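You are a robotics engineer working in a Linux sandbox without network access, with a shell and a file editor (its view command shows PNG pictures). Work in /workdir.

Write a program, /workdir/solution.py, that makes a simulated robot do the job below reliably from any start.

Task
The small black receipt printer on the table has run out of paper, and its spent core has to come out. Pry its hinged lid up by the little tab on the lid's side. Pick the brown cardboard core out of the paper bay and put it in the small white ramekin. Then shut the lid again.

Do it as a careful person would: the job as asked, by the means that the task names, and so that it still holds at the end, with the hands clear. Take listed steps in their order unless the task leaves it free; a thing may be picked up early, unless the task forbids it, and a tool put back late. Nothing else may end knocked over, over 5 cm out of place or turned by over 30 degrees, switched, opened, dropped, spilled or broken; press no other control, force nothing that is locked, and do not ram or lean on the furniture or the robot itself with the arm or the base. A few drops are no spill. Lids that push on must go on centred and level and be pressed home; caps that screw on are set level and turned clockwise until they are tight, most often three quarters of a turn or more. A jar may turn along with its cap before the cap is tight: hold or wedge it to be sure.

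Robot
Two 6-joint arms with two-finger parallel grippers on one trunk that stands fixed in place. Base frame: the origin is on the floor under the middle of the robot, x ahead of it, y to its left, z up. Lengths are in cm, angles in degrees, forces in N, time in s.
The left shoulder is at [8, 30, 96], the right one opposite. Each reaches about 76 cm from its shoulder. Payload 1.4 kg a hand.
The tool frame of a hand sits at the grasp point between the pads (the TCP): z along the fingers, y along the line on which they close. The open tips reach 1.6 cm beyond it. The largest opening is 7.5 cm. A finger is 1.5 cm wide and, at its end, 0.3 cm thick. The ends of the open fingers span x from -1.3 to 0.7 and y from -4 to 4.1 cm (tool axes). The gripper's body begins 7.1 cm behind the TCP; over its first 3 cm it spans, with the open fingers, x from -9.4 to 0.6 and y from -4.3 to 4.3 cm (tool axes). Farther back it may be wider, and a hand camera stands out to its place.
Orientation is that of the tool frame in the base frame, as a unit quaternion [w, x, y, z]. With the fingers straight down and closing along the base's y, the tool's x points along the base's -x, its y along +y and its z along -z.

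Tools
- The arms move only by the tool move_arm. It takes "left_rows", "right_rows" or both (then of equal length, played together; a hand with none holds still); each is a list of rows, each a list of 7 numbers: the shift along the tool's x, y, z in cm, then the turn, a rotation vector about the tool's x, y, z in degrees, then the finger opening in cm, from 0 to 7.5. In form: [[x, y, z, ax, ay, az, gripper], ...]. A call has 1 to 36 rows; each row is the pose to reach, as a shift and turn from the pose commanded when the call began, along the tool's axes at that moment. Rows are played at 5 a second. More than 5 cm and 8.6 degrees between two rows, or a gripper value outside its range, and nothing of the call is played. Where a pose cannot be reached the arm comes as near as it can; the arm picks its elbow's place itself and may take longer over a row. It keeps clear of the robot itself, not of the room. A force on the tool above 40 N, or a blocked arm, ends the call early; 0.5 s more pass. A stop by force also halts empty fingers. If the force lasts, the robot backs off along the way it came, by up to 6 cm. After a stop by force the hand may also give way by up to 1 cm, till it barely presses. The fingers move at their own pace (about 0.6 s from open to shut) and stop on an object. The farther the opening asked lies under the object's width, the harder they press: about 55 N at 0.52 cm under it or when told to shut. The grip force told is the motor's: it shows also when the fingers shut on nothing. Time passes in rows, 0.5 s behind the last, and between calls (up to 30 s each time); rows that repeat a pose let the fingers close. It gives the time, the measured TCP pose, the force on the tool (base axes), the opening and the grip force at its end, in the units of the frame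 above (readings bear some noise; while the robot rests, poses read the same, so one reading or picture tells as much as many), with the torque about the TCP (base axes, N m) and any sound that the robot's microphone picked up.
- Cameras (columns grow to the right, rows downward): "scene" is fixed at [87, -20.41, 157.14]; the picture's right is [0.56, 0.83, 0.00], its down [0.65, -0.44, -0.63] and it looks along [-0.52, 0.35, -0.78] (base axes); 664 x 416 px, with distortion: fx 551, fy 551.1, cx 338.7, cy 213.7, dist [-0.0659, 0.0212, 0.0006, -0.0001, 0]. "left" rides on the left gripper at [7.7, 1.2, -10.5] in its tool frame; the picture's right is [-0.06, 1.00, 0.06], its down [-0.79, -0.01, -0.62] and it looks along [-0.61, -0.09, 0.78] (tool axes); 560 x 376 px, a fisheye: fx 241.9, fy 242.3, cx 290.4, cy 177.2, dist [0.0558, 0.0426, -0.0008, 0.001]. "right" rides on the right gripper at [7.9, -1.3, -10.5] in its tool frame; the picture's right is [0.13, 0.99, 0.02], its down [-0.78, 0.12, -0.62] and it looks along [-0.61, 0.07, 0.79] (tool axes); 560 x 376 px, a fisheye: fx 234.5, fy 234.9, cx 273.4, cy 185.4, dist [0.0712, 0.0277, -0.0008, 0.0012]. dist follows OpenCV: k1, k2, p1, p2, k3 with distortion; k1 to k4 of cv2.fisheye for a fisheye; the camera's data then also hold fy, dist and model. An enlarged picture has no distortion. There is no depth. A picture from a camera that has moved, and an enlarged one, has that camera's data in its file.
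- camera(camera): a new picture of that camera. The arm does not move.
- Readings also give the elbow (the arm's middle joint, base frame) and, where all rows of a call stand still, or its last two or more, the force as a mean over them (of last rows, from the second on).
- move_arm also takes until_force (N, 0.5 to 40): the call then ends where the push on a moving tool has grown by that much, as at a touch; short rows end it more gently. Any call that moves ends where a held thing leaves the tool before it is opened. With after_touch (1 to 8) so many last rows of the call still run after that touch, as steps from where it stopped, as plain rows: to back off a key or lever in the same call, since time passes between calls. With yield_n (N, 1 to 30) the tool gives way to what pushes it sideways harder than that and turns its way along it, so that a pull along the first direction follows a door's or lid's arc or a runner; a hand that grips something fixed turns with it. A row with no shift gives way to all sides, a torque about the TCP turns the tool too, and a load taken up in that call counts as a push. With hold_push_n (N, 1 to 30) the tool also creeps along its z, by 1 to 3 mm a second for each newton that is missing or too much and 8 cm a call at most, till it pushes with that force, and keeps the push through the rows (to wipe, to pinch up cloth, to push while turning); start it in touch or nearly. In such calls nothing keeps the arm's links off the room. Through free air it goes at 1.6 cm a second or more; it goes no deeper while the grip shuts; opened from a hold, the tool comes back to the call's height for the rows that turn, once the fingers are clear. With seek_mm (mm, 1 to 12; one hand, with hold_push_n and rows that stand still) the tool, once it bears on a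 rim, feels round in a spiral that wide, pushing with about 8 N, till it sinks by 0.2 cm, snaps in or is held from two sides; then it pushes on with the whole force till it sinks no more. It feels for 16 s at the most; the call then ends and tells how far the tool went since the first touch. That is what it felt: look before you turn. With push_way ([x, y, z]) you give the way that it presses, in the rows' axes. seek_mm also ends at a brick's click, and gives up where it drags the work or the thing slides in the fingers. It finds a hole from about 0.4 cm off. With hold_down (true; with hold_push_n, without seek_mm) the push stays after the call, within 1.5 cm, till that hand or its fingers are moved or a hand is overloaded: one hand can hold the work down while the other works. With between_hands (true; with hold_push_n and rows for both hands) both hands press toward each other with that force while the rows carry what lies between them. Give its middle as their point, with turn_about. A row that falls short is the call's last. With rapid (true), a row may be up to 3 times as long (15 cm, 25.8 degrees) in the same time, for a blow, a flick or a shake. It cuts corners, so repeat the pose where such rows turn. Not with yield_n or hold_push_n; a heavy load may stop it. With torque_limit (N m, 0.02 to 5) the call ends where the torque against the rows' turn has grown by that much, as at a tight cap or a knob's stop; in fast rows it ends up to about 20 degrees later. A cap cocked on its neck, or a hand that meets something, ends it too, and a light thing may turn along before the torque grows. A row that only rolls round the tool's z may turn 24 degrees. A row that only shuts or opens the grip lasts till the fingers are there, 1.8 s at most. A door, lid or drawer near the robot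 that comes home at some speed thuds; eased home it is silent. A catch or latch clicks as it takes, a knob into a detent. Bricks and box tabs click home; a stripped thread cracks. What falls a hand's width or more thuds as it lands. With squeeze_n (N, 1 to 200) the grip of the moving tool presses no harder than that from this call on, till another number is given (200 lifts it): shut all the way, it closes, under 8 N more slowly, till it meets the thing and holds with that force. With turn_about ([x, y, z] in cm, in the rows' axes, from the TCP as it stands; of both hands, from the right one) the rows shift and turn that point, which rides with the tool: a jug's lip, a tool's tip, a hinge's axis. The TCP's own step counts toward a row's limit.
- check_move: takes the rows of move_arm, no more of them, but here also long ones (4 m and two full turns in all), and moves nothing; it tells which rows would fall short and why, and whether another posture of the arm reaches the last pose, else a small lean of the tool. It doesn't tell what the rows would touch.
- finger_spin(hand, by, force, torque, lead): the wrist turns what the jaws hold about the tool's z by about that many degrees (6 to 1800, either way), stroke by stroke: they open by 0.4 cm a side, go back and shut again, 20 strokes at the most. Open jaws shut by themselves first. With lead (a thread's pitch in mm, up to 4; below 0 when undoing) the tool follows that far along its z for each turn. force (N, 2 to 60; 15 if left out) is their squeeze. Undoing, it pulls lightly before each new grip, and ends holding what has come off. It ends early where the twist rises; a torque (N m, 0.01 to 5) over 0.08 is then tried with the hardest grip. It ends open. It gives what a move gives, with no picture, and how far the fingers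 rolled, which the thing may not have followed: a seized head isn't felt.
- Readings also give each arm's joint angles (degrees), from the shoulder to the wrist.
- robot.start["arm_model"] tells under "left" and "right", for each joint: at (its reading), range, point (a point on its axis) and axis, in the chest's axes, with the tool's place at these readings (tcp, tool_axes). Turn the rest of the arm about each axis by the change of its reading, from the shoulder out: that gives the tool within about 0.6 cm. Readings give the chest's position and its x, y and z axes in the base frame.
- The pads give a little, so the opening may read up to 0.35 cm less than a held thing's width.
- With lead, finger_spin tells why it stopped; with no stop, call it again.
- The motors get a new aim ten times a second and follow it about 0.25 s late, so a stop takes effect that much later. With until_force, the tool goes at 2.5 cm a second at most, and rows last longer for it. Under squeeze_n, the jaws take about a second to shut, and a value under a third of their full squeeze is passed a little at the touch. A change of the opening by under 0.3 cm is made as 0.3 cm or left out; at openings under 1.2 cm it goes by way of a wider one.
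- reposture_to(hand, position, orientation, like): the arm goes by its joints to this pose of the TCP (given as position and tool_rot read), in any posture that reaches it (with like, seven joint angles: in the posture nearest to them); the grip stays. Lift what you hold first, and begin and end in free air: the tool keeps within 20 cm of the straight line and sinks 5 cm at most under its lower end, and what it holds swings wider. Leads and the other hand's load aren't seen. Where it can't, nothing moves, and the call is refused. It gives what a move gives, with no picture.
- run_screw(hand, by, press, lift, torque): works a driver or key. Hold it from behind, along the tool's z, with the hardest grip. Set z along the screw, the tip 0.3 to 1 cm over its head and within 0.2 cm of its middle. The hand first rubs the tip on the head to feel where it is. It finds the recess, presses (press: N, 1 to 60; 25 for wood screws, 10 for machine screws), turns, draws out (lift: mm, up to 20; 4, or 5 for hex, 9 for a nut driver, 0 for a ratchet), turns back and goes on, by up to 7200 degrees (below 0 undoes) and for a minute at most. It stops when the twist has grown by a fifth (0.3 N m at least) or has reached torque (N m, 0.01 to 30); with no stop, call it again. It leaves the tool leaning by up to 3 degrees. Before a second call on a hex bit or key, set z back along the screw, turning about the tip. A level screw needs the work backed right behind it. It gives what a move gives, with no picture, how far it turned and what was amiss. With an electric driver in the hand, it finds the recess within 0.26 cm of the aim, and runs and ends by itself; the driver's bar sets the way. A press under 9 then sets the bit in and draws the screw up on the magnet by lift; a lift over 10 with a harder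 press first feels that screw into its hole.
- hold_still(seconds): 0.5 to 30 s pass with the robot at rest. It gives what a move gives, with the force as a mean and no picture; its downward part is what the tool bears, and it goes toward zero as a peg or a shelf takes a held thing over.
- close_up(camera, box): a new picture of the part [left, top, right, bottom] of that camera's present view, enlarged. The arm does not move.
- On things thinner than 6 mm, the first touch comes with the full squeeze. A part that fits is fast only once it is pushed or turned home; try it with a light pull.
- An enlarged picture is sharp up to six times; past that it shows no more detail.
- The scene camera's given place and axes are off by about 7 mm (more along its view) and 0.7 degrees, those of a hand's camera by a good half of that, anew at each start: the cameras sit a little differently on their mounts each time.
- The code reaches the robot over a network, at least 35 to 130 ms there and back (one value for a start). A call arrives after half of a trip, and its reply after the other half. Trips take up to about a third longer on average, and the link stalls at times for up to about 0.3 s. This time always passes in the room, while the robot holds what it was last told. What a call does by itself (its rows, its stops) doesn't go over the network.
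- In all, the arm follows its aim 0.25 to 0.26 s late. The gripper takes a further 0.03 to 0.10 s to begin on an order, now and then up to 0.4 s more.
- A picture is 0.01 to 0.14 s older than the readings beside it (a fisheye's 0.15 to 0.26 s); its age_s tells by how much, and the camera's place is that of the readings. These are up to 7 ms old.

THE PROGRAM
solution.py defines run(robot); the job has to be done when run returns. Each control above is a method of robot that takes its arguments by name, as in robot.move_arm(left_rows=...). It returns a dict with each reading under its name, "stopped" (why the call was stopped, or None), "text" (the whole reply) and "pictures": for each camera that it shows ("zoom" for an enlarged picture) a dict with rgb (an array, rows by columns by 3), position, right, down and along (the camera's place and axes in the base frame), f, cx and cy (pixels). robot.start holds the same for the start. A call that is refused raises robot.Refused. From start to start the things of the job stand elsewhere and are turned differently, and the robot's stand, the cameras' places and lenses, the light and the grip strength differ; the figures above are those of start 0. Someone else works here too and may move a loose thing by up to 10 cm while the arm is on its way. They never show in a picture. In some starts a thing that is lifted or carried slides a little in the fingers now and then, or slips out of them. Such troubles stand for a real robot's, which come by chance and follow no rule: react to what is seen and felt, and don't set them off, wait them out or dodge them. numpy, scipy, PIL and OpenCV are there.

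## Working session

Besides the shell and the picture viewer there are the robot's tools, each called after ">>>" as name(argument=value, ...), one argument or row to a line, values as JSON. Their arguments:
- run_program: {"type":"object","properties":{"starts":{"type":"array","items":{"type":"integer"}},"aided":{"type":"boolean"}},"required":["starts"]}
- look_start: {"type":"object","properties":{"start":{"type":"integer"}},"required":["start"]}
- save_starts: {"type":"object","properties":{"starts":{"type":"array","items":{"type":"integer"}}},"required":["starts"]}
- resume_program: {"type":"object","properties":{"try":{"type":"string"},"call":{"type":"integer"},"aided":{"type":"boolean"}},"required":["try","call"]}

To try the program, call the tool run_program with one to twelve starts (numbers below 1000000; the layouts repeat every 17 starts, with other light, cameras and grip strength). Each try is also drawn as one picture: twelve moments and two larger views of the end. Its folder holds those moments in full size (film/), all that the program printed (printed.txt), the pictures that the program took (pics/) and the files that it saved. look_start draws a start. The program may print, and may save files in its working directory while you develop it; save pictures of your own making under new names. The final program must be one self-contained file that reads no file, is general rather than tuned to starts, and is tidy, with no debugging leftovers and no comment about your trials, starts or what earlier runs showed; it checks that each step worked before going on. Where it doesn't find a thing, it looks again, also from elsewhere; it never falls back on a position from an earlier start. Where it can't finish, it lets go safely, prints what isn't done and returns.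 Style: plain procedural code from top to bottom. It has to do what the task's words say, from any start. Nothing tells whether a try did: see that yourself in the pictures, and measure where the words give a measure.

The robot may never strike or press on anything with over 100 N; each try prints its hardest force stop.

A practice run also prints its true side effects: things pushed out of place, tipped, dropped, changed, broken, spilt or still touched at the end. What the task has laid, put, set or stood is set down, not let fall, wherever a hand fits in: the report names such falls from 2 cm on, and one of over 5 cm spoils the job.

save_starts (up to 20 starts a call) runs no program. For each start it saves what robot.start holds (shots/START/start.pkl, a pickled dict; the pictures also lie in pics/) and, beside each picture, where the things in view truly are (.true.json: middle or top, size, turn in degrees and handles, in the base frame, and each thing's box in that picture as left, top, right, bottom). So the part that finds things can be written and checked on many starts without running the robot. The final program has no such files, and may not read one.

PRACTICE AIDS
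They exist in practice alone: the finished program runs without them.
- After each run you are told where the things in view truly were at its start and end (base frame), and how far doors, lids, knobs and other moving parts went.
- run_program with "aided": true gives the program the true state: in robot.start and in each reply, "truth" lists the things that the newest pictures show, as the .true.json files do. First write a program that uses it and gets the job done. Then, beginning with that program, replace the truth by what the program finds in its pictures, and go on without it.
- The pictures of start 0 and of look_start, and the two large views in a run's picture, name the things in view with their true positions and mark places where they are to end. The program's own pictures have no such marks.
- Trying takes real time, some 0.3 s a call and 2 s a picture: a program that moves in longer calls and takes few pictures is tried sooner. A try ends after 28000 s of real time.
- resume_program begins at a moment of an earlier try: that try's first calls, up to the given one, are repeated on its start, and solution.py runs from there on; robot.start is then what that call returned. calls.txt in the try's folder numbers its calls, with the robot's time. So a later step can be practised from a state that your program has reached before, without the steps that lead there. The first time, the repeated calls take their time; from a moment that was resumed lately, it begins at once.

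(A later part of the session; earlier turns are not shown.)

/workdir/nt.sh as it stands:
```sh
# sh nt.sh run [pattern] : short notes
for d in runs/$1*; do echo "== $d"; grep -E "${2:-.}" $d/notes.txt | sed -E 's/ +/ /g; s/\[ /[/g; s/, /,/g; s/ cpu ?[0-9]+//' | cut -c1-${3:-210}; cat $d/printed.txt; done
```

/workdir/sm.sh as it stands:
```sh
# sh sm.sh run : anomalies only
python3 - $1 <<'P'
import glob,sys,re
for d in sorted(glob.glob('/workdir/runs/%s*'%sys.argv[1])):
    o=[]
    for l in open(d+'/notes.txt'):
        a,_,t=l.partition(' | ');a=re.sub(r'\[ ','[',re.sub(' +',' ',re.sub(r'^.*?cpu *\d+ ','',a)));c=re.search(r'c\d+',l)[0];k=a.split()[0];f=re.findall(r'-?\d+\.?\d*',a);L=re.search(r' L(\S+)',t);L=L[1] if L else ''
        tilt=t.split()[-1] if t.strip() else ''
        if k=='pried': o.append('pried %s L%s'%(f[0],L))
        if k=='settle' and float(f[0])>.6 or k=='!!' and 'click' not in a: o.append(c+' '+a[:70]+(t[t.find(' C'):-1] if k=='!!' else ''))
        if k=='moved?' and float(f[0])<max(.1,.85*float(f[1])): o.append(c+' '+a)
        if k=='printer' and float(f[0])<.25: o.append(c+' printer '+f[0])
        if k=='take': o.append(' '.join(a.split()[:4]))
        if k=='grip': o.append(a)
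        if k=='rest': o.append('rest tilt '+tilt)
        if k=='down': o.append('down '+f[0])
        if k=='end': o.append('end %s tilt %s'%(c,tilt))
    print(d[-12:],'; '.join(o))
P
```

>>> run_program(
  starts=[510,511,513,515,517,518,519,520,521,525,538,527],
  aided=true,
)

```text
start 510: the program ran to its end; ended at 180 s after 89 calls; force stops 0; side effects: none; picture: runs/026_start510/film.png
truly, at the start (base frame, cm): receipt printer lid middle [63.5, 0.2, 85.7], turned to -0.0 degrees (shut 0.0, open 95.0); ramekin middle [42.4, 5.0, 76.9], turned 175.0 degrees; napkin middle [25.1, 12.1, 74.7], its own corners [[23.4, 23.4, 74.7], [14.9, 16.6, 74.7], [27.1, 1.1, 74.7], [35.5, 7.9, 74.7]], 100% lying open; receipt printer feed button middle [54.0, -7.7, 81.6], slid to -0.0 (shut 0.0, open 0.2); receipt printer middle [61.1, -1.8, 80.6], turned -50.0 degrees; napkin middle [67.3, 42.7, 74.7], its own corners [[65.5, 54.0, 74.7], [57.1, 47.2, 74.7], [69.3, 31.7, 74.7], [77.7, 38.5, 74.7]], 100% lying open; fork middle [68.4, 44.0, 74.9], turned -138.0 degrees; table lantern middle [77.4, 18.4, 81.3], turned -140.0 degrees; receipt printer cord middle [73.4, -3.2, 76.4]
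truly, at the end (base frame, cm): receipt printer lid middle [71.1, 1.0, 90.8], turned to 91.7 degrees (shut 0.0, open 95.0); spent roll core middle [63.0, -4.6, 76.6], turned 2.0 degrees; ramekin middle [42.4, 5.0, 76.9], turned 175.0 degrees; napkin middle [25.1, 12.1, 74.7], its own corners [[23.4, 23.4, 74.7], [14.9, 16.6, 74.7], [27.1, 1.1, 74.7], [35.5, 7.9, 74.7]], 100% lying open; receipt printer feed button middle [54.1, -8.4, 81.6], slid to -0.0 (shut 0.0, open 0.2)
truly, parts that move: receipt printer lid turns from 0 (shut) to 95 (open) degrees: -0 at the start, -0 to 91.7 on the way, 91.7 at the end; receipt printer feed button slides from 0 (shut) to 2 (open) mm: -0 at the start, -0 to -0 on the way, -0 at the end
Stopped: no hand has room to take the core. Not done: put the core in the ramekin, shut the lid.

start 511: the program ran to its end; ended at 273 s after 125 calls; force stops 0; side effects: none; picture: runs/026_start511/film.png
truly, at the start (base frame, cm): receipt printer lid middle [57.3, -12.1, 85.3], turned to -0.0 degrees (shut 0.0, open 95.0); spent roll core middle [57.1, -12.1, 79.0], turned 177.0 degrees; ramekin middle [63.1, 1.8, 76.5], turned 20.0 degrees; napkin middle [37.2, 22.6, 74.3], its own corners [[43.6, 32.2, 74.3], [32.8, 32.9, 74.3], [31.2, 13.3, 74.3], [42.0, 12.5, 74.3]], 100% lying open; receipt printer feed button middle [44.9, -11.5, 81.3], slid to -0.0 (shut 0.0, open 0.2); receipt printer middle [54.1, -12.0, 80.2], turned -93.0 degrees; receipt printer plug middle [64.3, -27.4, 76.5], turned 175.0 degrees; receipt printer cord middle [62.2, -21.4, 76.0]; fork middle [66.4, -26.6, 74.6], turned -3.0 degrees; napkin middle [67.6, -26.3, 74.3], its own corners [[61.2, -35.8, 74.3], [72.0, -36.6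, 74.3], [73.6, -16.9, 74.3], [62.8, -16.1, 74.3]], 100% lying open
truly, at the end (base frame, cm): receipt printer lid middle [57.3, -12.1, 85.3], turned to -0.0 degrees (shut 0.0, open 95.0); spent roll core middle [63.5, 2.0, 78.5], turned 109.0 degrees; ramekin middle [63.1, 1.8, 76.5], turned 20.0 degrees; napkin middle [37.2, 22.6, 74.3], its own corners [[43.6, 32.2, 74.3], [32.8, 32.9, 74.3], [31.2, 13.3, 74.3], [42.0, 12.5, 74.3]], 100% lying open; receipt printer feed button middle [44.9, -11.5, 81.3], slid to -0.0 (shut 0.0, open 0.2); receipt printer middle [54.1, -12.0, 80.2], turned -93.0 degrees; receipt printer plug middle [64.3, -27.4, 76.5], turned 175.0 degrees; receipt printer cord middle [62.3, -21.4, 76.0]; fork middle [66.4, -26.6, 74.6], turned -3.0 degrees
truly, parts that move: receipt printer lid turns from 0 (shut) to 95 (open) degrees: -0 at the start, -0 to 93.9 on the way, -0 at the end; receipt printer feed button slides from 0 (shut) to 2 (open) mm: -0 at the start, -0 to -0 on the way, -0 at the end
Done: the core is in the ramekin and the lid is shut.

start 513: the program ran to its end; ended at 240 s after 119 calls; force stops 0; side effects: none; picture: runs/026_start513/film.png
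truly, at the start (base frame, cm): receipt printer lid middle [59.0, -14.0, 85.1], turned to -0.0 degrees (shut 0.0, open 95.0); ramekin middle [60.3, 8.8, 76.3], turned -178.0 degrees; receipt printer plug middle [54.9, -30.4, 76.3], turned 136.0 degrees; receipt printer cord middle [57.0, -24.3, 75.8]; fork middle [57.0, -31.0, 74.4], turned -42.0 degrees; napkin middle [58.1, -31.5, 74.1], its own corners [[47.1, -34.9, 74.1], [55.1, -42.3, 74.1], [68.7, -28.0, 74.1], [60.8, -20.6, 74.1]], 100% lying open; receipt printer middle [56.6, -11.9, 80.0], turned -132.0 degrees; receipt printer feed button middle [49.7, -5.7, 81.1], slid to -0.0 (shut 0.0, open 0.2); napkin middle [65.1, 25.6, 74.1], its own corners [[76.1, 29.1, 74.1], [68.2, 36.4, 74.1], [54.5, 22.1, 74.1], [62.5, 14.8, 74.1]], 100% lying open; table lantern middle [79.0, -25.2, 80.8], turned 138.0 degrees
truly, at the end (base frame, cm): receipt printer lid middle [59.0, -14.0, 85.1], turned to -0.0 degrees (shut 0.0, open 95.0); spent roll core middle [60.4, 8.8, 78.8], turned 125.0 degrees; ramekin middle [60.3, 8.8, 76.3], turned -178.0 degrees; receipt printer plug middle [54.9, -30.4, 76.3], turned 136.0 degrees; receipt printer cord middle [57.0, -24.3, 75.8]; fork middle [57.0, -31.0, 74.4], turned -42.0 degrees; napkin middle [58.1, -31.5, 74.1], its own corners [[47.1, -34.9, 74.1], [55.1, -42.3, 74.1], [68.7, -28.0, 74.1], [60.8, -20.6, 74.1]], 100% lying open; receipt printer feed button middle [49.7, -5.7, 81.1], slid to -0.0 (shut 0.0, open 0.2); receipt printer middle [56.6, -11.9, 80.0], turned -132.0 degrees; napkin middle [65.1, 25.6, 74.1], its own corners [[76.1, 29.1, 74.1], [68.2, 36.4, 74.1], [54.5, 22.1, 74.1], [62.5, 14.8, 74.1]], 100% lying open
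truly, parts that move: receipt printer lid turns from 0 (shut) to 95 (open) degrees: -0 at the start, -0 to 86 on the way, -0 at the end; receipt printer feed button slides from 0 (shut) to 2 (open) mm: -0 at the start, -0 to -0 on the way, -0 at the end
Done: the core is in the ramekin and the lid is shut.

start 515: the program ran to its end; ended at 246 s after 122 calls; force stops 0; side effects: none; picture: runs/026_start515/film.png
truly, at the start (base frame, cm): receipt printer lid middle [62.7, -1.0, 85.8], turned to -0.0 degrees (shut 0.0, open 95.0); spent roll core middle [62.5, -1.0, 79.5], turned -176.0 degrees; ramekin middle [62.3, 15.2, 77.0], turned 64.0 degrees; napkin middle [38.2, 30.8, 74.9], its own corners [[43.3, 41.1, 74.9], [32.5, 40.4, 74.9], [33.5, 20.7, 74.9], [44.3, 21.4, 74.9]], 100% lying open; receipt printer feed button middle [50.3, -2.0, 81.8], slid to -0.0 (shut 0.0, open 0.2); receipt printer middle [59.5, -1.3, 80.7], turned -86.0 degrees; receipt printer plug middle [71.7, -15.3, 77.0], turned -178.0 degrees; receipt printer cord middle [68.8, -9.5, 76.6]; fork middle [73.6, -14.2, 75.1], turned 5.0 degrees; napkin middle [74.8, -13.7, 74.9], its own corners [[69.7, -24.0, 74.9], [80.5, -23.4, 74.9], [79.5, -3.6, 74.9], [68.7, -4.3, 74.8]], 100% lying open
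truly, at the end (base frame, cm): receipt printer lid middle [62.7, -1.0, 85.9], turned to -0.0 degrees (shut 0.0, open 95.0); spent roll core middle [62.0, 15.3, 79.0], turned 167.0 degrees; ramekin middle [62.3, 15.2, 77.0], turned 64.0 degrees; napkin middle [38.2, 30.8, 74.9], its own corners [[43.3, 41.1, 74.9], [32.5, 40.4, 74.9], [33.5, 20.7, 74.9], [44.3, 21.4, 74.9]], 100% lying open; receipt printer feed button middle [50.3, -2.0, 81.8], slid to -0.0 (shut 0.0, open 0.2); receipt printer middle [59.5, -1.3, 80.7], turned -86.0 degrees
truly, parts that move: receipt printer lid turns from 0 (shut) to 95 (open) degrees: -0 at the start, -0 to 95 on the way, -0 at the end; receipt printer feed button slides from 0 (shut) to 2 (open) mm: -0 at the start, -0 to -0 on the way, -0 at the end
Done: the core is in the ramekin and the lid is shut.

start 517: the program ran to its end; ended at 253 s after 126 calls; force stops 0; side effects: none; picture: runs/026_start517/film.png
truly, at the start (base frame, cm): receipt printer lid middle [58.8, -8.5, 85.4], turned to -0.0 degrees (shut 0.0, open 95.0); ramekin middle [64.4, 10.1, 76.3], turned 62.0 degrees; receipt printer plug middle [55.2, -25.1, 76.6], turned 138.0 degrees; fork middle [57.4, -25.6, 74.7], turned -40.0 degrees; napkin middle [58.5, -26.1, 74.4], its own corners [[47.6, -29.8, 74.4], [55.8, -37.0, 74.4], [69.0, -22.3, 74.4], [60.8, -15.1, 74.4]], 100% lying open; receipt printer cord middle [57.2, -18.9, 76.1]; napkin middle [63.7, 31.3, 74.4], its own corners [[74.6, 35.0, 74.4], [66.4, 42.1, 74.4], [53.3, 27.4, 74.4], [61.4, 20.3, 74.4]], 100% lying open; receipt printer middle [56.4, -6.5, 80.3], turned -130.0 degrees; receipt printer feed button middle [49.3, -0.6, 81.3], slid to -0.0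 (shut 0.0, open 0.2); table lantern middle [79.1, -19.1, 81.1], turned 140.0 degrees; leather chair middle [32.4, -40.5, 50.1], turned -40.0 degrees
truly, at the end (base frame, cm): receipt printer lid middle [58.8, -8.5, 85.4], turned to -0.0 degrees (shut 0.0, open 95.0); spent roll core middle [64.0, 10.2, 78.7], turned 154.0 degrees; ramekin middle [64.4, 10.1, 76.3], turned 62.0 degrees; receipt printer plug middle [55.2, -25.1, 76.6], turned 138.0 degrees; fork middle [57.4, -25.6, 74.7], turned -40.0 degrees; receipt printer cord middle [57.2, -18.9, 76.1]; napkin middle [58.5, -26.1, 74.4], its own corners [[47.6, -29.8, 74.4], [55.8, -37.0, 74.4], [69.0, -22.3, 74.4], [60.8, -15.1, 74.4]], 100% lying open; napkin middle [63.7, 31.3, 74.4], its own corners [[74.6, 35.0, 74.4], [66.4, 42.1, 74.4], [53.3, 27.4, 74.4], [61.4, 20.3, 74.4]], 100% lying open; receipt printer feed button middle [49.3, -0.6, 81.3], slid to -0.0 (shut 0.0, open 0.2); receipt printer middle [56.4, -6.5, 80.3], turned -130.0 degrees
truly, parts that move: receipt printer lid turns from 0 (shut) to 95 (open) degrees: -0 at the start, -0 to 91 on the way, -0 at the end; receipt printer feed button slides from 0 (shut) to 2 (open) mm: -0 at the start, -0 to -0 on the way, -0 at the end
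Done: the core is in the ramekin and the lid is shut.

start 518: the program ran to its end; ended at 246 s after 116 calls; force stops 0; side effects: none; picture: runs/026_start518/film.png
truly, at the start (base frame, cm): receipt printer lid middle [59.3, -5.0, 86.3], turned to -0.0 degrees (shut 0.0, open 95.0); spent roll core middle [59.1, -5.1, 80.2], turned 174.0 degrees; ramekin middle [59.1, 10.6, 77.2], turned -44.0 degrees; napkin middle [40.7, 30.5, 75.3], its own corners [[47.5, 39.8, 75.3], [36.8, 41.0, 75.3], [34.3, 21.4, 75.3], [45.1, 20.2, 75.3]], 100% lying open; receipt printer feed button middle [46.9, -3.9, 82.2], slid to -0.0 (shut 0.0, open 0.2); receipt printer plug middle [65.7, -20.7, 77.5], turned 172.0 degrees; receipt printer middle [56.1, -4.8, 81.2], turned -96.0 degrees; receipt printer cord middle [63.8, -14.5, 77.0]; fork middle [67.7, -19.9, 75.5], turned -6.0 degrees; napkin middle [69.0, -19.7, 75.3], its own corners [[62.1, -28.9, 75.3], [72.9, -30.2, 75.3], [75.4, -10.6, 75.3], [64.6, -9.3, 75.3]], 100% lying open
truly, at the end (base frame, cm): receipt printer lid middle [59.2, -5.0, 86.3], turned to -0.0 degrees (shut 0.0, open 95.0); spent roll core middle [58.7, 11.1, 79.7], turned 165.0 degrees; ramekin middle [59.1, 10.6, 77.2], turned -44.0 degrees; napkin middle [40.7, 30.5, 75.3], its own corners [[47.5, 39.8, 75.3], [36.8, 41.0, 75.3], [34.3, 21.4, 75.3], [45.1, 20.2, 75.3]], 100% lying open; receipt printer feed button middle [46.9, -3.9, 82.2], slid to -0.0 (shut 0.0, open 0.2); receipt printer middle [56.1, -4.8, 81.2], turned -95.0 degrees; receipt printer plug middle [65.7, -20.7, 77.5], turned 172.0 degrees; receipt printer cord middle [63.9, -14.5, 77.0]
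truly, parts that move: receipt printer lid turns from 0 (shut) to 95 (open) degrees: -0 at the start, -0 to 95 on the way, -0 at the end; receipt printer feed button slides from 0 (shut) to 2 (open) mm: -0 at the start, -0 to -0 on the way, -0 at the end
Done: the core is in the ramekin and the lid is shut.

start 519: the program ran to its end; ended at 286 s after 122 calls; force stops 0; side effects: none; picture: runs/026_start519/film.png
truly, at the start (base frame, cm): receipt printer lid middle [60.9, -11.9, 85.0], turned to -0.0 degrees (shut 0.0, open 95.0); spent roll core middle [60.7, -12.0, 78.9], turned 176.0 degrees; ramekin middle [65.1, 9.5, 76.1], turned -1.0 degrees; napkin middle [41.1, 23.0, 74.1], its own corners [[47.6, 32.4, 74.1], [36.8, 33.3, 74.1], [35.0, 13.6, 74.1], [45.8, 12.8, 74.1]], 100% lying open; receipt printer feed button middle [48.5, -11.2, 81.0], slid to -0.0 (shut 0.0, open 0.2); receipt printer middle [57.7, -11.8, 79.9], turned -94.0 degrees; receipt printer cord middle [65.7, -21.3, 75.8]; receipt printer plug middle [67.8, -27.3, 76.2], turned 174.0 degrees; fork middle [69.8, -26.5, 74.3], turned -3.0 degrees; napkin middle [71.1, -26.2, 74.1], its own corners [[64.6, -35.7, 74.1], [75.4, -36.6, 74.1], [77.2, -16.9, 74.1], [66.4, -16.0, 74.0]], 100% lying open
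truly, at the end (base frame, cm): receipt printer lid middle [60.8, -11.9, 85.0], turned to -0.0 degrees (shut 0.0, open 95.0); spent roll core middle [63.8, 8.3, 78.0], turned -159.0 degrees; ramekin middle [65.1, 9.5, 76.1], turned -1.0 degrees; napkin middle [41.1, 23.0, 74.1], its own corners [[47.6, 32.4, 74.1], [36.8, 33.3, 74.1], [35.0, 13.6, 74.1], [45.8, 12.8, 74.1]], 100% lying open; receipt printer feed button middle [48.4, -11.2, 81.0], slid to -0.0 (shut 0.0, open 0.2); receipt printer middle [57.7, -11.8, 79.9], turned -94.0 degrees; receipt printer plug middle [67.8, -27.3, 76.2], turned 175.0 degrees; receipt printer cord middle [65.7, -21.2, 75.8]
truly, parts that move: receipt printer lid turns from 0 (shut) to 95 (open) degrees: -0 at the start, -0 to 91.9 on the way, -0 at the end; receipt printer feed button slides from 0 (shut) to 2 (open) mm: -0 at the start, -0 to -0 on the way, -0 at the end
Done: the core is in the ramekin and the lid is shut.

start 520: the program ran to its end; ended at 241 s after 122 calls; force stops 1, the hardest at 40 N; side effects: none; picture: runs/026_start520/film.png
truly, at the start (base frame, cm): receipt printer lid middle [60.5, -5.5, 85.7], turned to -0.0 degrees (shut 0.0, open 95.0); ramekin middle [64.1, 11.7, 76.8], turned 56.0 degrees; napkin middle [41.8, 29.9, 74.7], its own corners [[48.6, 39.2, 74.7], [37.8, 40.4, 74.7], [35.4, 20.8, 74.7], [46.2, 19.6, 74.7]], 100% lying open; receipt printer feed button middle [48.2, -4.5, 81.6], slid to -0.0 (shut 0.0, open 0.2); receipt printer middle [57.4, -5.3, 80.6], turned -95.0 degrees; receipt printer plug middle [67.0, -21.1, 76.9], turned 173.0 degrees; receipt printer cord middle [65.1, -15.0, 76.4]; fork middle [69.1, -20.4, 75.0], turned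 -5.0 degrees; napkin middle [70.3, -20.1, 74.7], its own corners [[63.5, -29.4, 74.7], [74.3, -30.6, 74.7], [76.7, -11.0, 74.7], [65.9, -9.8, 74.7]], 100% lying open
truly, at the end (base frame, cm): receipt printer lid middle [60.6, -5.5, 85.7], turned to -0.0 degrees (shut 0.0, open 95.0); spent roll core middle [63.1, 11.8, 78.9], turned 163.0 degrees; ramekin middle [64.1, 11.7, 76.8], turned 56.0 degrees; napkin middle [41.8, 29.9, 74.7], its own corners [[48.6, 39.2, 74.7], [37.8, 40.4, 74.7], [35.4, 20.8, 74.7], [46.2, 19.6, 74.7]], 100% lying open; receipt printer feed button middle [48.2, -4.5, 81.6], slid to -0.0 (shut 0.0, open 0.2); receipt printer middle [57.4, -5.3, 80.6], turned -95.0 degrees; receipt printer plug middle [67.0, -21.2, 76.9], turned 172.0 degrees
truly, parts that move: receipt printer lid turns from 0 (shut) to 95 (open) degrees: -0 at the start, -0 to 95 on the way, -0 at the end; receipt printer feed button slides from 0 (shut) to 2 (open) mm: -0 at the start, -0 to -0 on the way, -0 at the end
Done: the core is in the ramekin and the lid is shut.

start 521: the program ran to its end; ended at 270 s after 128 calls; force stops 0; side effects: none; picture: runs/026_start521/film.png
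truly, at the start (base frame, cm): receipt printer lid middle [64.1, 1.3, 86.5], turned to -0.0 degrees (shut 0.0, open 95.0); ramekin middle [48.2, 8.0, 77.5], turned -53.0 degrees; napkin middle [25.5, 11.9, 75.6], its own corners [[23.3, 23.2, 75.6], [15.1, 16.2, 75.6], [27.7, 1.0, 75.6], [36.0, 8.1, 75.6]], 100% lying open; receipt printer feed button middle [54.9, -7.0, 82.5], slid to -0.0 (shut 0.0, open 0.2); napkin middle [66.7, 43.8, 75.6], its own corners [[64.5, 55.1, 75.6], [56.3, 48.1, 75.6], [68.9, 32.9, 75.6], [77.2, 40.0, 75.6]], 100% lying open; receipt printer middle [61.8, -0.8, 81.4], turned -49.0 degrees; fork middle [67.7, 45.2, 75.8], turned -136.0 degrees; table lantern middle [77.5, 19.9, 82.2], turned -138.0 degrees
truly, at the end (base frame, cm): receipt printer lid middle [65.4, 0.1, 86.5], turned to -0.0 degrees (shut 0.0, open 95.0); spent roll core middle [48.0, 7.8, 79.6], turned -145.0 degrees; ramekin middle [48.2, 8.0, 77.5], turned -53.0 degrees; napkin middle [25.5, 11.9, 75.6], its own corners [[23.3, 23.2, 75.6], [15.1, 16.2, 75.6], [27.7, 1.0, 75.6], [36.0, 8.1, 75.6]], 100% lying open; receipt printer feed button middle [55.2, -7.1, 82.5], slid to -0.0 (shut 0.0, open 0.2); receipt printer middle [62.8, -1.8, 81.4], turned -55.0 degrees
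truly, parts that move: receipt printer lid turns from 0 (shut) to 95 (open) degrees: -0 at the start, -0 to 92 on the way, -0 at the end; receipt printer feed button slides from 0 (shut) to 2 (open) mm: -0 at the start, -0 to -0 on the way, -0 at the end
Done: the core is in the ramekin and the lid is shut.

start 525: the program ran to its end; ended at 236 s after 118 calls; force stops 0; side effects: none; picture: runs/026_start525/film.png
truly, at the start (base frame, cm): receipt printer lid middle [57.6, -15.1, 85.5], turned to -0.0 degrees (shut 0.0, open 95.0); spent roll core middle [57.4, -15.1, 79.2], turned 174.0 degrees; ramekin middle [62.5, -1.0, 76.6], turned -103.0 degrees; napkin middle [39.0, 20.5, 74.6], its own corners [[45.8, 29.7, 74.6], [35.0, 30.9, 74.6], [32.5, 11.4, 74.6], [43.3, 10.1, 74.6]], 100% lying open; receipt printer feed button middle [45.2, -13.9, 81.5], slid to -0.0 (shut 0.0, open 0.2); receipt printer middle [54.4, -14.8, 80.4], turned -96.0 degrees; receipt printer cord middle [62.1, -24.6, 76.3]; receipt printer plug middle [64.0, -30.7, 76.7], turned 172.0 degrees; fork middle [66.0, -30.0, 74.8], turned -5.0 degrees; napkin middle [67.3, -29.7, 74.6], its own corners [[60.5, -39.0, 74.6], [71.2, -40.2, 74.6], [73.7, -20.6, 74.6], [62.9, -19.4, 74.5]], 100% lying open; table lantern middle [80.3, -12.2, 81.2], turned 175.0 degrees
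truly, at the end (base frame, cm): receipt printer lid middle [57.6, -15.1, 85.5], turned to -0.0 degrees (shut 0.0, open 95.0); spent roll core middle [62.1, -1.6, 78.6], turned -169.0 degrees; ramekin middle [62.5, -1.0, 76.6], turned -103.0 degrees; receipt printer feed button middle [45.2, -13.9, 81.5], slid to -0.0 (shut 0.0, open 0.2); napkin middle [39.0, 20.5, 74.6], its own corners [[45.8, 29.7, 74.6], [35.0, 30.9, 74.6], [32.5, 11.4, 74.6], [43.3, 10.1, 74.6]], 100% lying open; receipt printer middle [54.4, -14.8, 80.4], turned -95.0 degrees; receipt printer plug middle [64.0, -30.7, 76.7], turned 172.0 degrees; receipt printer cord middle [62.1, -24.6, 76.3]; fork middle [66.0, -30.0, 74.8], turned -5.0 degrees; napkin middle [67.3, -29.7, 74.6], its own corners [[60.5, -39.0, 74.6], [71.2, -40.2, 74.6], [73.7, -20.6, 74.6], [62.9, -19.4, 74.5]], 100% lying open
truly, parts that move: receipt printer lid turns from 0 (shut) to 95 (open) degrees: -0 at the start, -0 to 93.4 on the way, -0 at the end; receipt printer feed button slides from 0 (shut) to 2 (open) mm: -0 at the start, -0 to -0 on the way, -0 at the end
Done: the core is in the ramekin and the lid is shut.

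start 538: the program ran to its end; ended at 279 s after 127 calls; force stops 0; side effects: none; picture: runs/026_start538/film.png
truly, at the start (base frame, cm): receipt printer lid middle [64.1, 1.3, 86.5], turned to -0.0 degrees (shut 0.0, open 95.0); ramekin middle [48.2, 8.0, 77.5], turned -53.0 degrees; napkin middle [25.5, 11.9, 75.6], its own corners [[23.3, 23.2, 75.6], [15.1, 16.2, 75.6], [27.7, 1.0, 75.6], [36.0, 8.1, 75.6]], 100% lying open; receipt printer feed button middle [54.9, -7.0, 82.5], slid to -0.0 (shut 0.0, open 0.2); napkin middle [66.7, 43.8, 75.6], its own corners [[64.5, 55.1, 75.6], [56.3, 48.1, 75.6], [68.9, 32.9, 75.6], [77.2, 40.0, 75.6]], 100% lying open; receipt printer middle [61.8, -0.8, 81.4], turned -49.0 degrees; fork middle [67.7, 45.2, 75.8], turned -136.0 degrees; table lantern middle [77.5, 19.9, 82.2], turned -138.0 degrees
truly, at the end (base frame, cm): receipt printer lid middle [64.7, -0.1, 86.5], turned to -0.0 degrees (shut 0.0, open 95.0); spent roll core middle [47.7, 7.6, 79.6], turned -143.0 degrees; ramekin middle [48.2, 8.0, 77.5], turned -53.0 degrees; napkin middle [25.5, 11.9, 75.6], its own corners [[23.3, 23.2, 75.6], [15.1, 16.2, 75.6], [27.7, 1.0, 75.6], [36.0, 8.1, 75.6]], 100% lying open; receipt printer feed button middle [54.8, -7.6, 82.5], slid to -0.0 (shut 0.0, open 0.2); receipt printer middle [62.2, -2.1, 81.4], turned -53.0 degrees
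truly, parts that move: receipt printer lid turns from 0 (shut) to 95 (open) degrees: -0 at the start, -0 to 91.5 on the way, -0 at the end; receipt printer feed button slides from 0 (shut) to 2 (open) mm: -0 at the start, -0 to -0 on the way, -0 at the end
Done: the core is in the ramekin and the lid is shut.

start 527: the program ran to its end; ended at 258 s after 126 calls; force stops 0; side effects: none; picture: runs/026_start527/film.png
truly, at the start (base frame, cm): receipt printer lid middle [63.5, 0.2, 85.7], turned to -0.0 degrees (shut 0.0, open 95.0); ramekin middle [42.4, 5.0, 76.9], turned 175.0 degrees; napkin middle [25.1, 12.1, 74.7], its own corners [[23.4, 23.4, 74.7], [14.9, 16.6, 74.7], [27.1, 1.1, 74.7], [35.5, 7.9, 74.7]], 100% lying open; receipt printer feed button middle [54.0, -7.7, 81.6], slid to -0.0 (shut 0.0, open 0.2); receipt printer middle [61.1, -1.8, 80.6], turned -50.0 degrees; napkin middle [67.3, 42.7, 74.7], its own corners [[65.5, 54.0, 74.7], [57.1, 47.2, 74.7], [69.3, 31.7, 74.7], [77.7, 38.5, 74.7]], 100% lying open; fork middle [68.4, 44.0, 74.9], turned -138.0 degrees; table lantern middle [77.4, 18.4, 81.3], turned -140.0 degrees
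truly, at the end (base frame, cm): receipt printer lid middle [64.6, -1.7, 85.6], turned to -0.0 degrees (shut 0.0, open 95.0); spent roll core middle [42.4, 5.0, 79.2], turned -78.0 degrees; ramekin middle [42.4, 5.0, 76.9], turned 175.0 degrees; napkin middle [25.1, 12.1, 74.7], its own corners [[23.4, 23.4, 74.7], [14.9, 16.6, 74.7], [27.1, 1.1, 74.7], [35.5, 7.9, 74.7]], 100% lying open; receipt printer feed button middle [54.2, -8.4, 81.6], slid to -0.0 (shut 0.0, open 0.2)
truly, parts that move: receipt printer lid turns from 0 (shut) to 95 (open) degrees: -0 at the start, -0 to 92.6 on the way, -0 at the end; receipt printer feed button slides from 0 (shut) to 2 (open) mm: -0 at the start, -0 to -0 on the way, -0 at the end
Done: the core is in the ramekin and the lid is shut.
```

```bash
cd /workdir && sh sm.sh 026; sh nt.sh 026_start510 'take|core|grip|settle|offset|!!' 230
```

```text
026_start510 c52 !! stopped in row 2 (left hand): the arm was blocked; the commanded po CNone None; pried 18 L53.8; end c89 tilt 90
026_start511 pried 18 L53.8; take right 47.50 1.80; grip 2.25 8.00; rest tilt 0; down 4; down 20.00; end c125 tilt 0
026_start513 pried 6 L15.1; take right 45 2.80; grip 2.07 7.30; rest tilt 1; c104 printer 0.13; down 4; down 8.00; end c119 tilt 0
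026_start515 pried 16 L39.6; take left 40 1.80; c84 settle left 0.81 [0.06 -0.1 0.8 ]; grip 1.98 8.90; rest tilt 1; down 4; down 18.00; end c122 tilt 0
026_start517 pried 20 L44.4; take left 42.50 1.80; grip 2.02 11.20; rest tilt 2; c111 printer 0.16; down 4; down 20.00; end c126 tilt 0
026_start518 pried 14 L49.8; take left 40 2.80; grip 1.98 10.20; rest tilt 2; c101 printer 0.24; down 4; down 16.00; end c116 tilt 0
026_start519 pried 10 L38.0; take right 40 2.30; grip 2.16 7.30; rest tilt 18; down 4; down 12.00; end c122 tilt 44
026_start520 pried 18 L56.0; take left 45 1.80; grip 2.07 8.80; rest tilt 3; c105 printer 0.19; down 4; down 20.00; end c122 tilt 0
026_start521 pried 12 L46.4; c63 moved? 0.30 0.40 [-4. -2.5 0. ]; c72 moved? 0.28 0.41 [-4. -2.5 0. ]; take right 42.50 1.80; c95 settle right 0.68 [0.57 0.09 0.36]; grip 2.19 6.00; rest tilt 1; c115 moved? 0.24 0.30 [-3.5 -3. 0. ]; down 4; down 14.00; end c128 tilt 0
026_start525 pried 12 L46.4; take right 40 1.80; grip 2.12 7.40; rest tilt 1; down 4; down 14.00; end c118 tilt 0
026_start527 pried 16 L56.9; take left 47.50 2.30; grip 1.99 4.40; rest tilt 1; c102 printer 0.11; c104 moved? 0.26 0.34 [-3. -2. 0.]; c113 moved? 0.25 0.32 [-3. -2. 0.]; down 4; down 18.00; end c126 tilt 0
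026_start538 pried 16 L57.8; c65 moved? 0.35 0.44 [-3.5 -3. 0. ]; c74 moved? 0.31 0.43 [-2.5 -2. 0. ]; take right 42.50 1.80; grip 2.21 6.90; rest tilt 2; c114 moved? 0.22 0.26 [-4. -3. 0.]; down 4; down 18.00; end c127 tilt 0
== runs/026_start510
 65.0 c39 v18 settle left 0.13 [-0.09 0.09 0.05] | P[61.1,-1.8,80.6] -50.0 L-0.0 R[42.4,5.0,76.9] CNone None
 66.6 c40 v18 settle right 0.16 [-0.03 -0.07 0.14] | P[61.1,-1.8,80.6] -50.0 L-0.0 R[42.4,5.0,76.9] CNone None
 81.5 c52 v18 !! stopped in row 2 (left hand): the arm was blocked; the commanded pose is now the measured one [] | P[62.2,-4.0,80.5] -61.0 L53.9 R[42.4,5.0,76.9] CNone None
120.6 c69 v21 settle left 0.24 [-0. 0.15 0.19] | P[62.2,-4.0,80.5] -61.0 L53.7 R[42.4,5.0,76.9] C[63.0,-4.6,76.6] 90
160.7 c83 v25 core [-0.02 0.06] [45.22 6.55 75.24 0.05 0.03 7.7 1.1 ] | P[62.2,-4.0,80.5] -61.0 L91.7 R[42.4,5.0,76.9] C[63.0,-4.6,76.6] 90
180.0 c89 v27 core [-0.02 0. 0.24 0.06 0.06 0.07 -0.05 -0.01 0.19 -0.05 0. ] [63.3 -8.34 76.8 -0.35 7.69 0. 1.1 ] | P[62.2,-4.0,80.5] -61.0 L91.7 R[42.4,5.0,76.9] C[63.0,-4.6,76.6] 90
Stopped: no hand has room to take the core. Not done: put the core in the ramekin, shut the lid.
```

View /workdir/runs/026_start510/film.png

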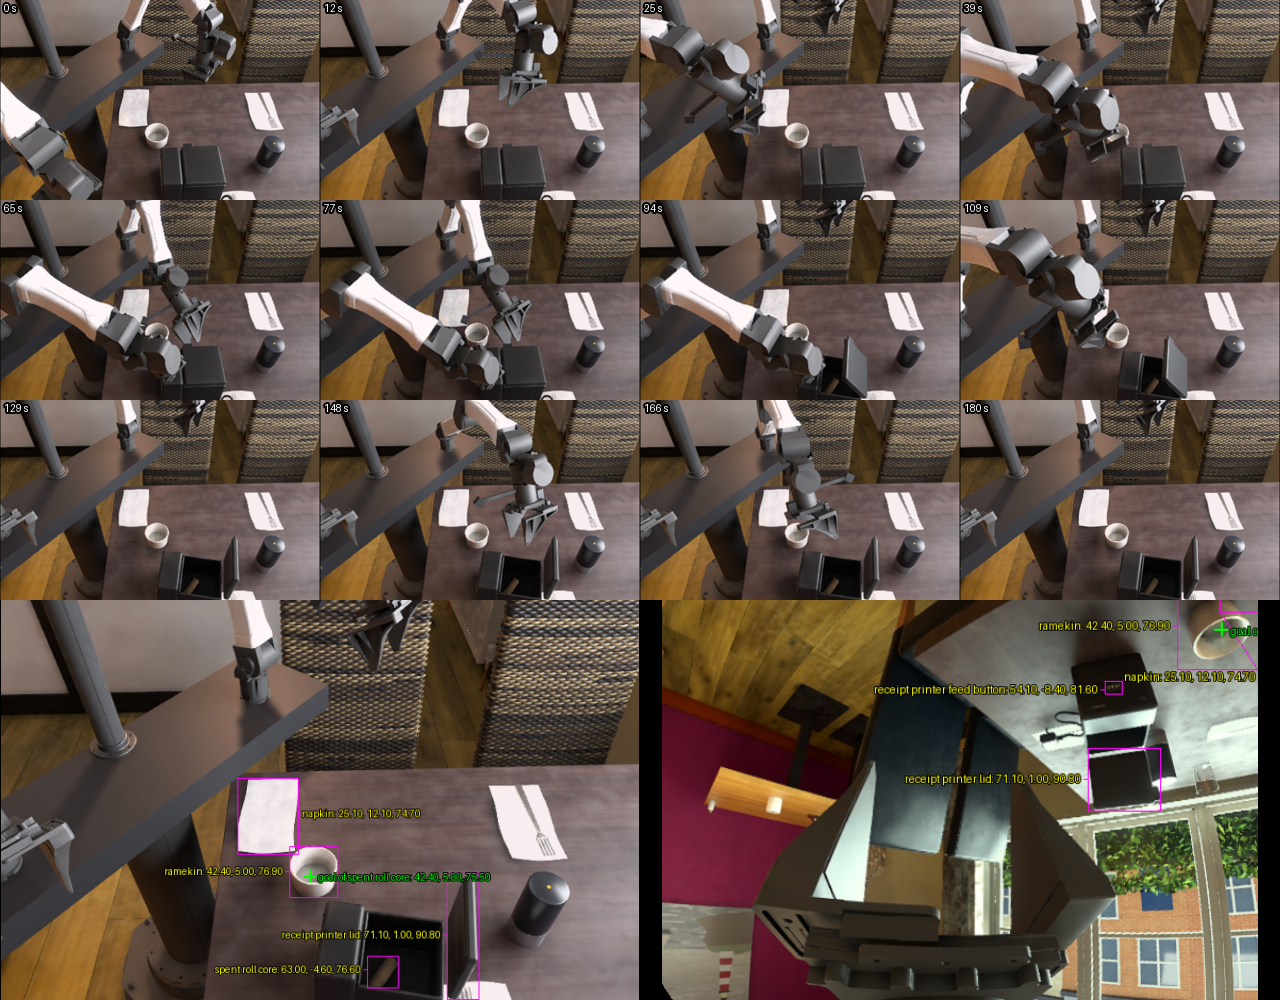

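```bash
cd /workdir && for n in 510 527 521 538 520; do sh nt.sh 026_start$n 'pry|pried|!!' 110 | sed 's/R\[.*//'; done; grep -n -i "force" runs/026_start520/calls.txt | head -3; head -c 600 runs/026_start520/calls.txt
```

```text
== runs/026_start510
 72.8 c44 v18 pry 2 [-6.4 -0.54 10.42] | P[61.1,-1.8,80.5] -50.0 L0.0 
 73.8 c45 v18 pry 4 [-6.31 -0.61 10.5 ] | P[61.1,-1.8,80.5] -50.0 L0.0 
 74.8 c46 v18 pry 6 [-6.31 -0.6 10.59] | P[61.1,-1.8,80.5] -50.0 L0.0 
 75.9 c47 v18 pry 8 [-6.23 -0.53 10.79] | P[61.1,-1.8,80.5] -50.0 L0.1 
 76.9 c48 v18 pry 10 [-6.22 -0.5 10.84] | P[61.1,-1.8,80.5] -50.0 L0.1 
 77.9 c49 v18 pry 12 [-6.14 -0.57 10.98] | P[61.1,-1.8,80.6] -50.0 L0.1 
 78.9 c50 v18 pry 14 [-6.11 -0.55 11.04] | P[61.1,-1.8,80.6] -50.0 L0.1 
 80.0 c51 v18 pry 16 [-6.11 -0.45 11.09] | P[61.1,-1.8,80.6] -50.0 L0.1 
 81.5 c52 v18 !! stopped in row 2 (left hand): the arm was blocked; the commanded pose is now the measured one
 81.5 c52 v18 pry 18 [-2.03 2.19 27.92] | P[62.2,-4.0,80.5] -61.0 L53.9 
 84.8 c53 v18 pried 18 26 17.68 0.67 | P[62.2,-4.0,80.5] -61.0 L53.8 
Stopped: no hand has room to take the core. Not done: put the core in the ramekin, shut the lid.
== runs/026_start527
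 67.6 c44 v18 pry 2 [-6.54 -0.54 10.46] | P[61.1,-1.8,80.5] -50.0 L0.0 
 68.5 c45 v18 pry 4 [-6.4 -0.67 10.63] | P[61.1,-1.8,80.5] -50.0 L0.0 
 69.5 c46 v18 pry 6 [-6.37 -0.62 10.76] | P[61.1,-1.8,80.5] -50.0 L0.1 
 70.7 c47 v18 pry 8 [-6.3 -0.67 10.85] | P[61.1,-1.8,80.5] -50.0 L0.1 
 71.7 c48 v18 pry 10 [-6.28 -0.52 11.01] | P[61.1,-1.8,80.5] -50.0 L0.1 
 72.7 c49 v18 pry 12 [-6.23 -0.57 11.05] | P[61.1,-1.8,80.5] -50.0 L0.1 
 73.7 c50 v18 pry 14 [-6.24 -0.46 11.19] | P[61.1,-1.8,80.6] -50.0 L0.3 
 74.8 c51 v18 pry 16 [-1.9 0.95 30.17] | P[62.0,-3.4,80.5] -58.0 L56.9 
 74.8 c51 v18 pried 16 26 19.93 0.77 | P[62.0,-3.4,80.5] -58.0 L56.9 
238.0 c117 v34 !! None ['heard: click'] | P[62.0,-3.4,80.5] -58.0 L-0.0 
Done: the core is in the ramekin and the lid is shut.
== runs/026_start521
 68.2 c44 v18 pry 2 [-6.37 -0.44 10.48] | P[61.8,-0.8,81.4] -48.0 L0.0 
 69.2 c45 v18 pry 4 [-6.34 -0.43 10.46] | P[61.8,-0.8,81.4] -48.0 L0.1 
 70.2 c46 v18 pry 6 [-6.32 -0.43 10.51] | P[61.8,-0.8,81.4] -48.0 L0.1 
 71.2 c47 v18 pry 8 [-6.26 -0.49 10.55] | P[61.8,-0.8,81.4] -48.0 L0.1 
 72.4 c48 v18 pry 10 [-6.22 -0.47 10.64] | P[61.8,-0.8,81.4] -49.0 L0.2 
 73.4 c49 v18 pry 12 [-2.84 1.04 26.66] | P[62.9,-1.7,81.4] -55.0 L46.4 
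 73.4 c49 v18 pried 12 26 16.43 0.91 | P[62.9,-1.7,81.4] -55.0 L46.4 
248.3 c119 v34 !! None ['heard: click'] | P[62.8,-1.8,81.4] -55.0 L-0.0 
Done: the core is in the ramekin and the lid is shut.
== runs/026_start538
 70.7 c44 v18 pry 2 [-6.32 -0.66 10.5 ] | P[61.8,-0.8,81.4] -48.0 L0.0 
 71.7 c45 v18 pry 4 [-6.27 -0.65 10.59] | P[61.8,-0.8,81.4] -48.0 L0.0 
 72.7 c46 v18 pry 6 [-6.26 -0.61 10.58] | P[61.8,-0.8,81.4] -48.0 L0.1 
 73.8 c47 v18 pry 8 [-6.18 -0.59 10.7 ] | P[61.8,-0.8,81.4] -48.0 L0.1 
 74.8 c48 v18 pry 10 [-6.14 -0.58 10.84] | P[61.8,-0.8,81.4] -49.0 L0.1 
 75.8 c49 v18 pry 12 [-6.12 -0.53 10.92] | P[61.8,-0.8,81.4] -49.0 L0.1 
 77.0 c50 v18 pry 14 [-6.09 -0.53 10.97] | P[61.8,-0.8,81.4] -49.0 L0.2 
 78.0 c51 v18 pry 16 [-2.8 0.42 32.47] | P[62.4,-1.9,81.4] -53.0 L57.8 
 78.0 c51 v18 pried 16 26 22.08 0.61 | P[62.4,-1.9,81.4] -53.0 L57.8 
256.6 c118 v34 !! None ['heard: click'] | P[62.2,-2.1,81.4] -53.0 L-0.0 
Done: the core is in the ramekin and the lid is shut.
== runs/026_start520
 68.7 c44 v18 pry 2 [-6.27 -0.3 10.5 ] | P[57.4,-5.3,80.6] -95.0 L0.0 
 69.6 c45 v18 pry 4 [-6.27 -0.26 10.86] | P[57.4,-5.3,80.6] -95.0 L0.0 
 70.6 c46 v18 pry 6 [-6.26 -0.2 10.95] | P[57.4,-5.3,80.6] -95.0 L0.0 
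 71.6 c47 v18 pry 8 [-6.25 -0.19 10.99] | P[57.4,-5.3,80.6] -95.0 L0.1 
 72.6 c48 v18 pry 10 [-6.23 -0.21 11.03] | P[57.4,-5.3,80.6] -95.0 L0.1 
 73.5 c49 v18 pry 12 [-6.2 -0.17 11.22] | P[57.4,-5.3,80.6] -95.0 L0.1 
 74.7 c50 v18 pry 14 [-6.2 -0.14 11.28] | P[57.4,-5.3,80.6] -95.0 L0.1 
 75.7 c51 v18 pry 16 [-6.18 -0.14 11.41] | P[57.4,-5.3,80.6] -95.0 L0.2 
 76.6 c52 v18 pry 18 [-5.31 1.75 25.57] | P[57.4,-5.3,80.6] -95.0 L56.0 
 76.6 c52 v18 pried 18 25.81 15.55 0.83 | P[57.4,-5.3,80.6] -95.0 L56.0 
221.4 c111 v31 !! stopped in row 7 (right hand): the force on the tool passed its limit at 40 N (the readings 
Done: the core is in the ramekin and the lid is shut.
1 1.2 s reposture_to
2 2.4 s reposture_to
3 2.5 s camera
4 4.8 s move_arm
5 4.9 s camera
6 6.7 s move_arm
7 6.7 s camera
8 9.1 s move_arm
9 9.2 s camera
10 11.6 s move_arm
11 11.6 s camera
12 13.4 s move_arm
13 13.5 s camera
14 15.7 s move_arm
15 15.8 s camera
16 18.4 s move_arm
17 18.4 s camera
18 20.8 s move_arm
19 21.3 s camera
20 23.5 s move_arm
21 23.6 s camera
22 25.4 s move_arm
23 25.4 s camera
24 27.8 s move_arm
25 27.9 s camera
26 30.3 s move_arm
27 30.4 s camera
28 32.1 s move_arm
29 32.2 s camera
30 34.4 s move_arm
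31 34.4 s camera
32 37.0 s move_arm
33 37.1 s camera
34 39.5 s move_
```

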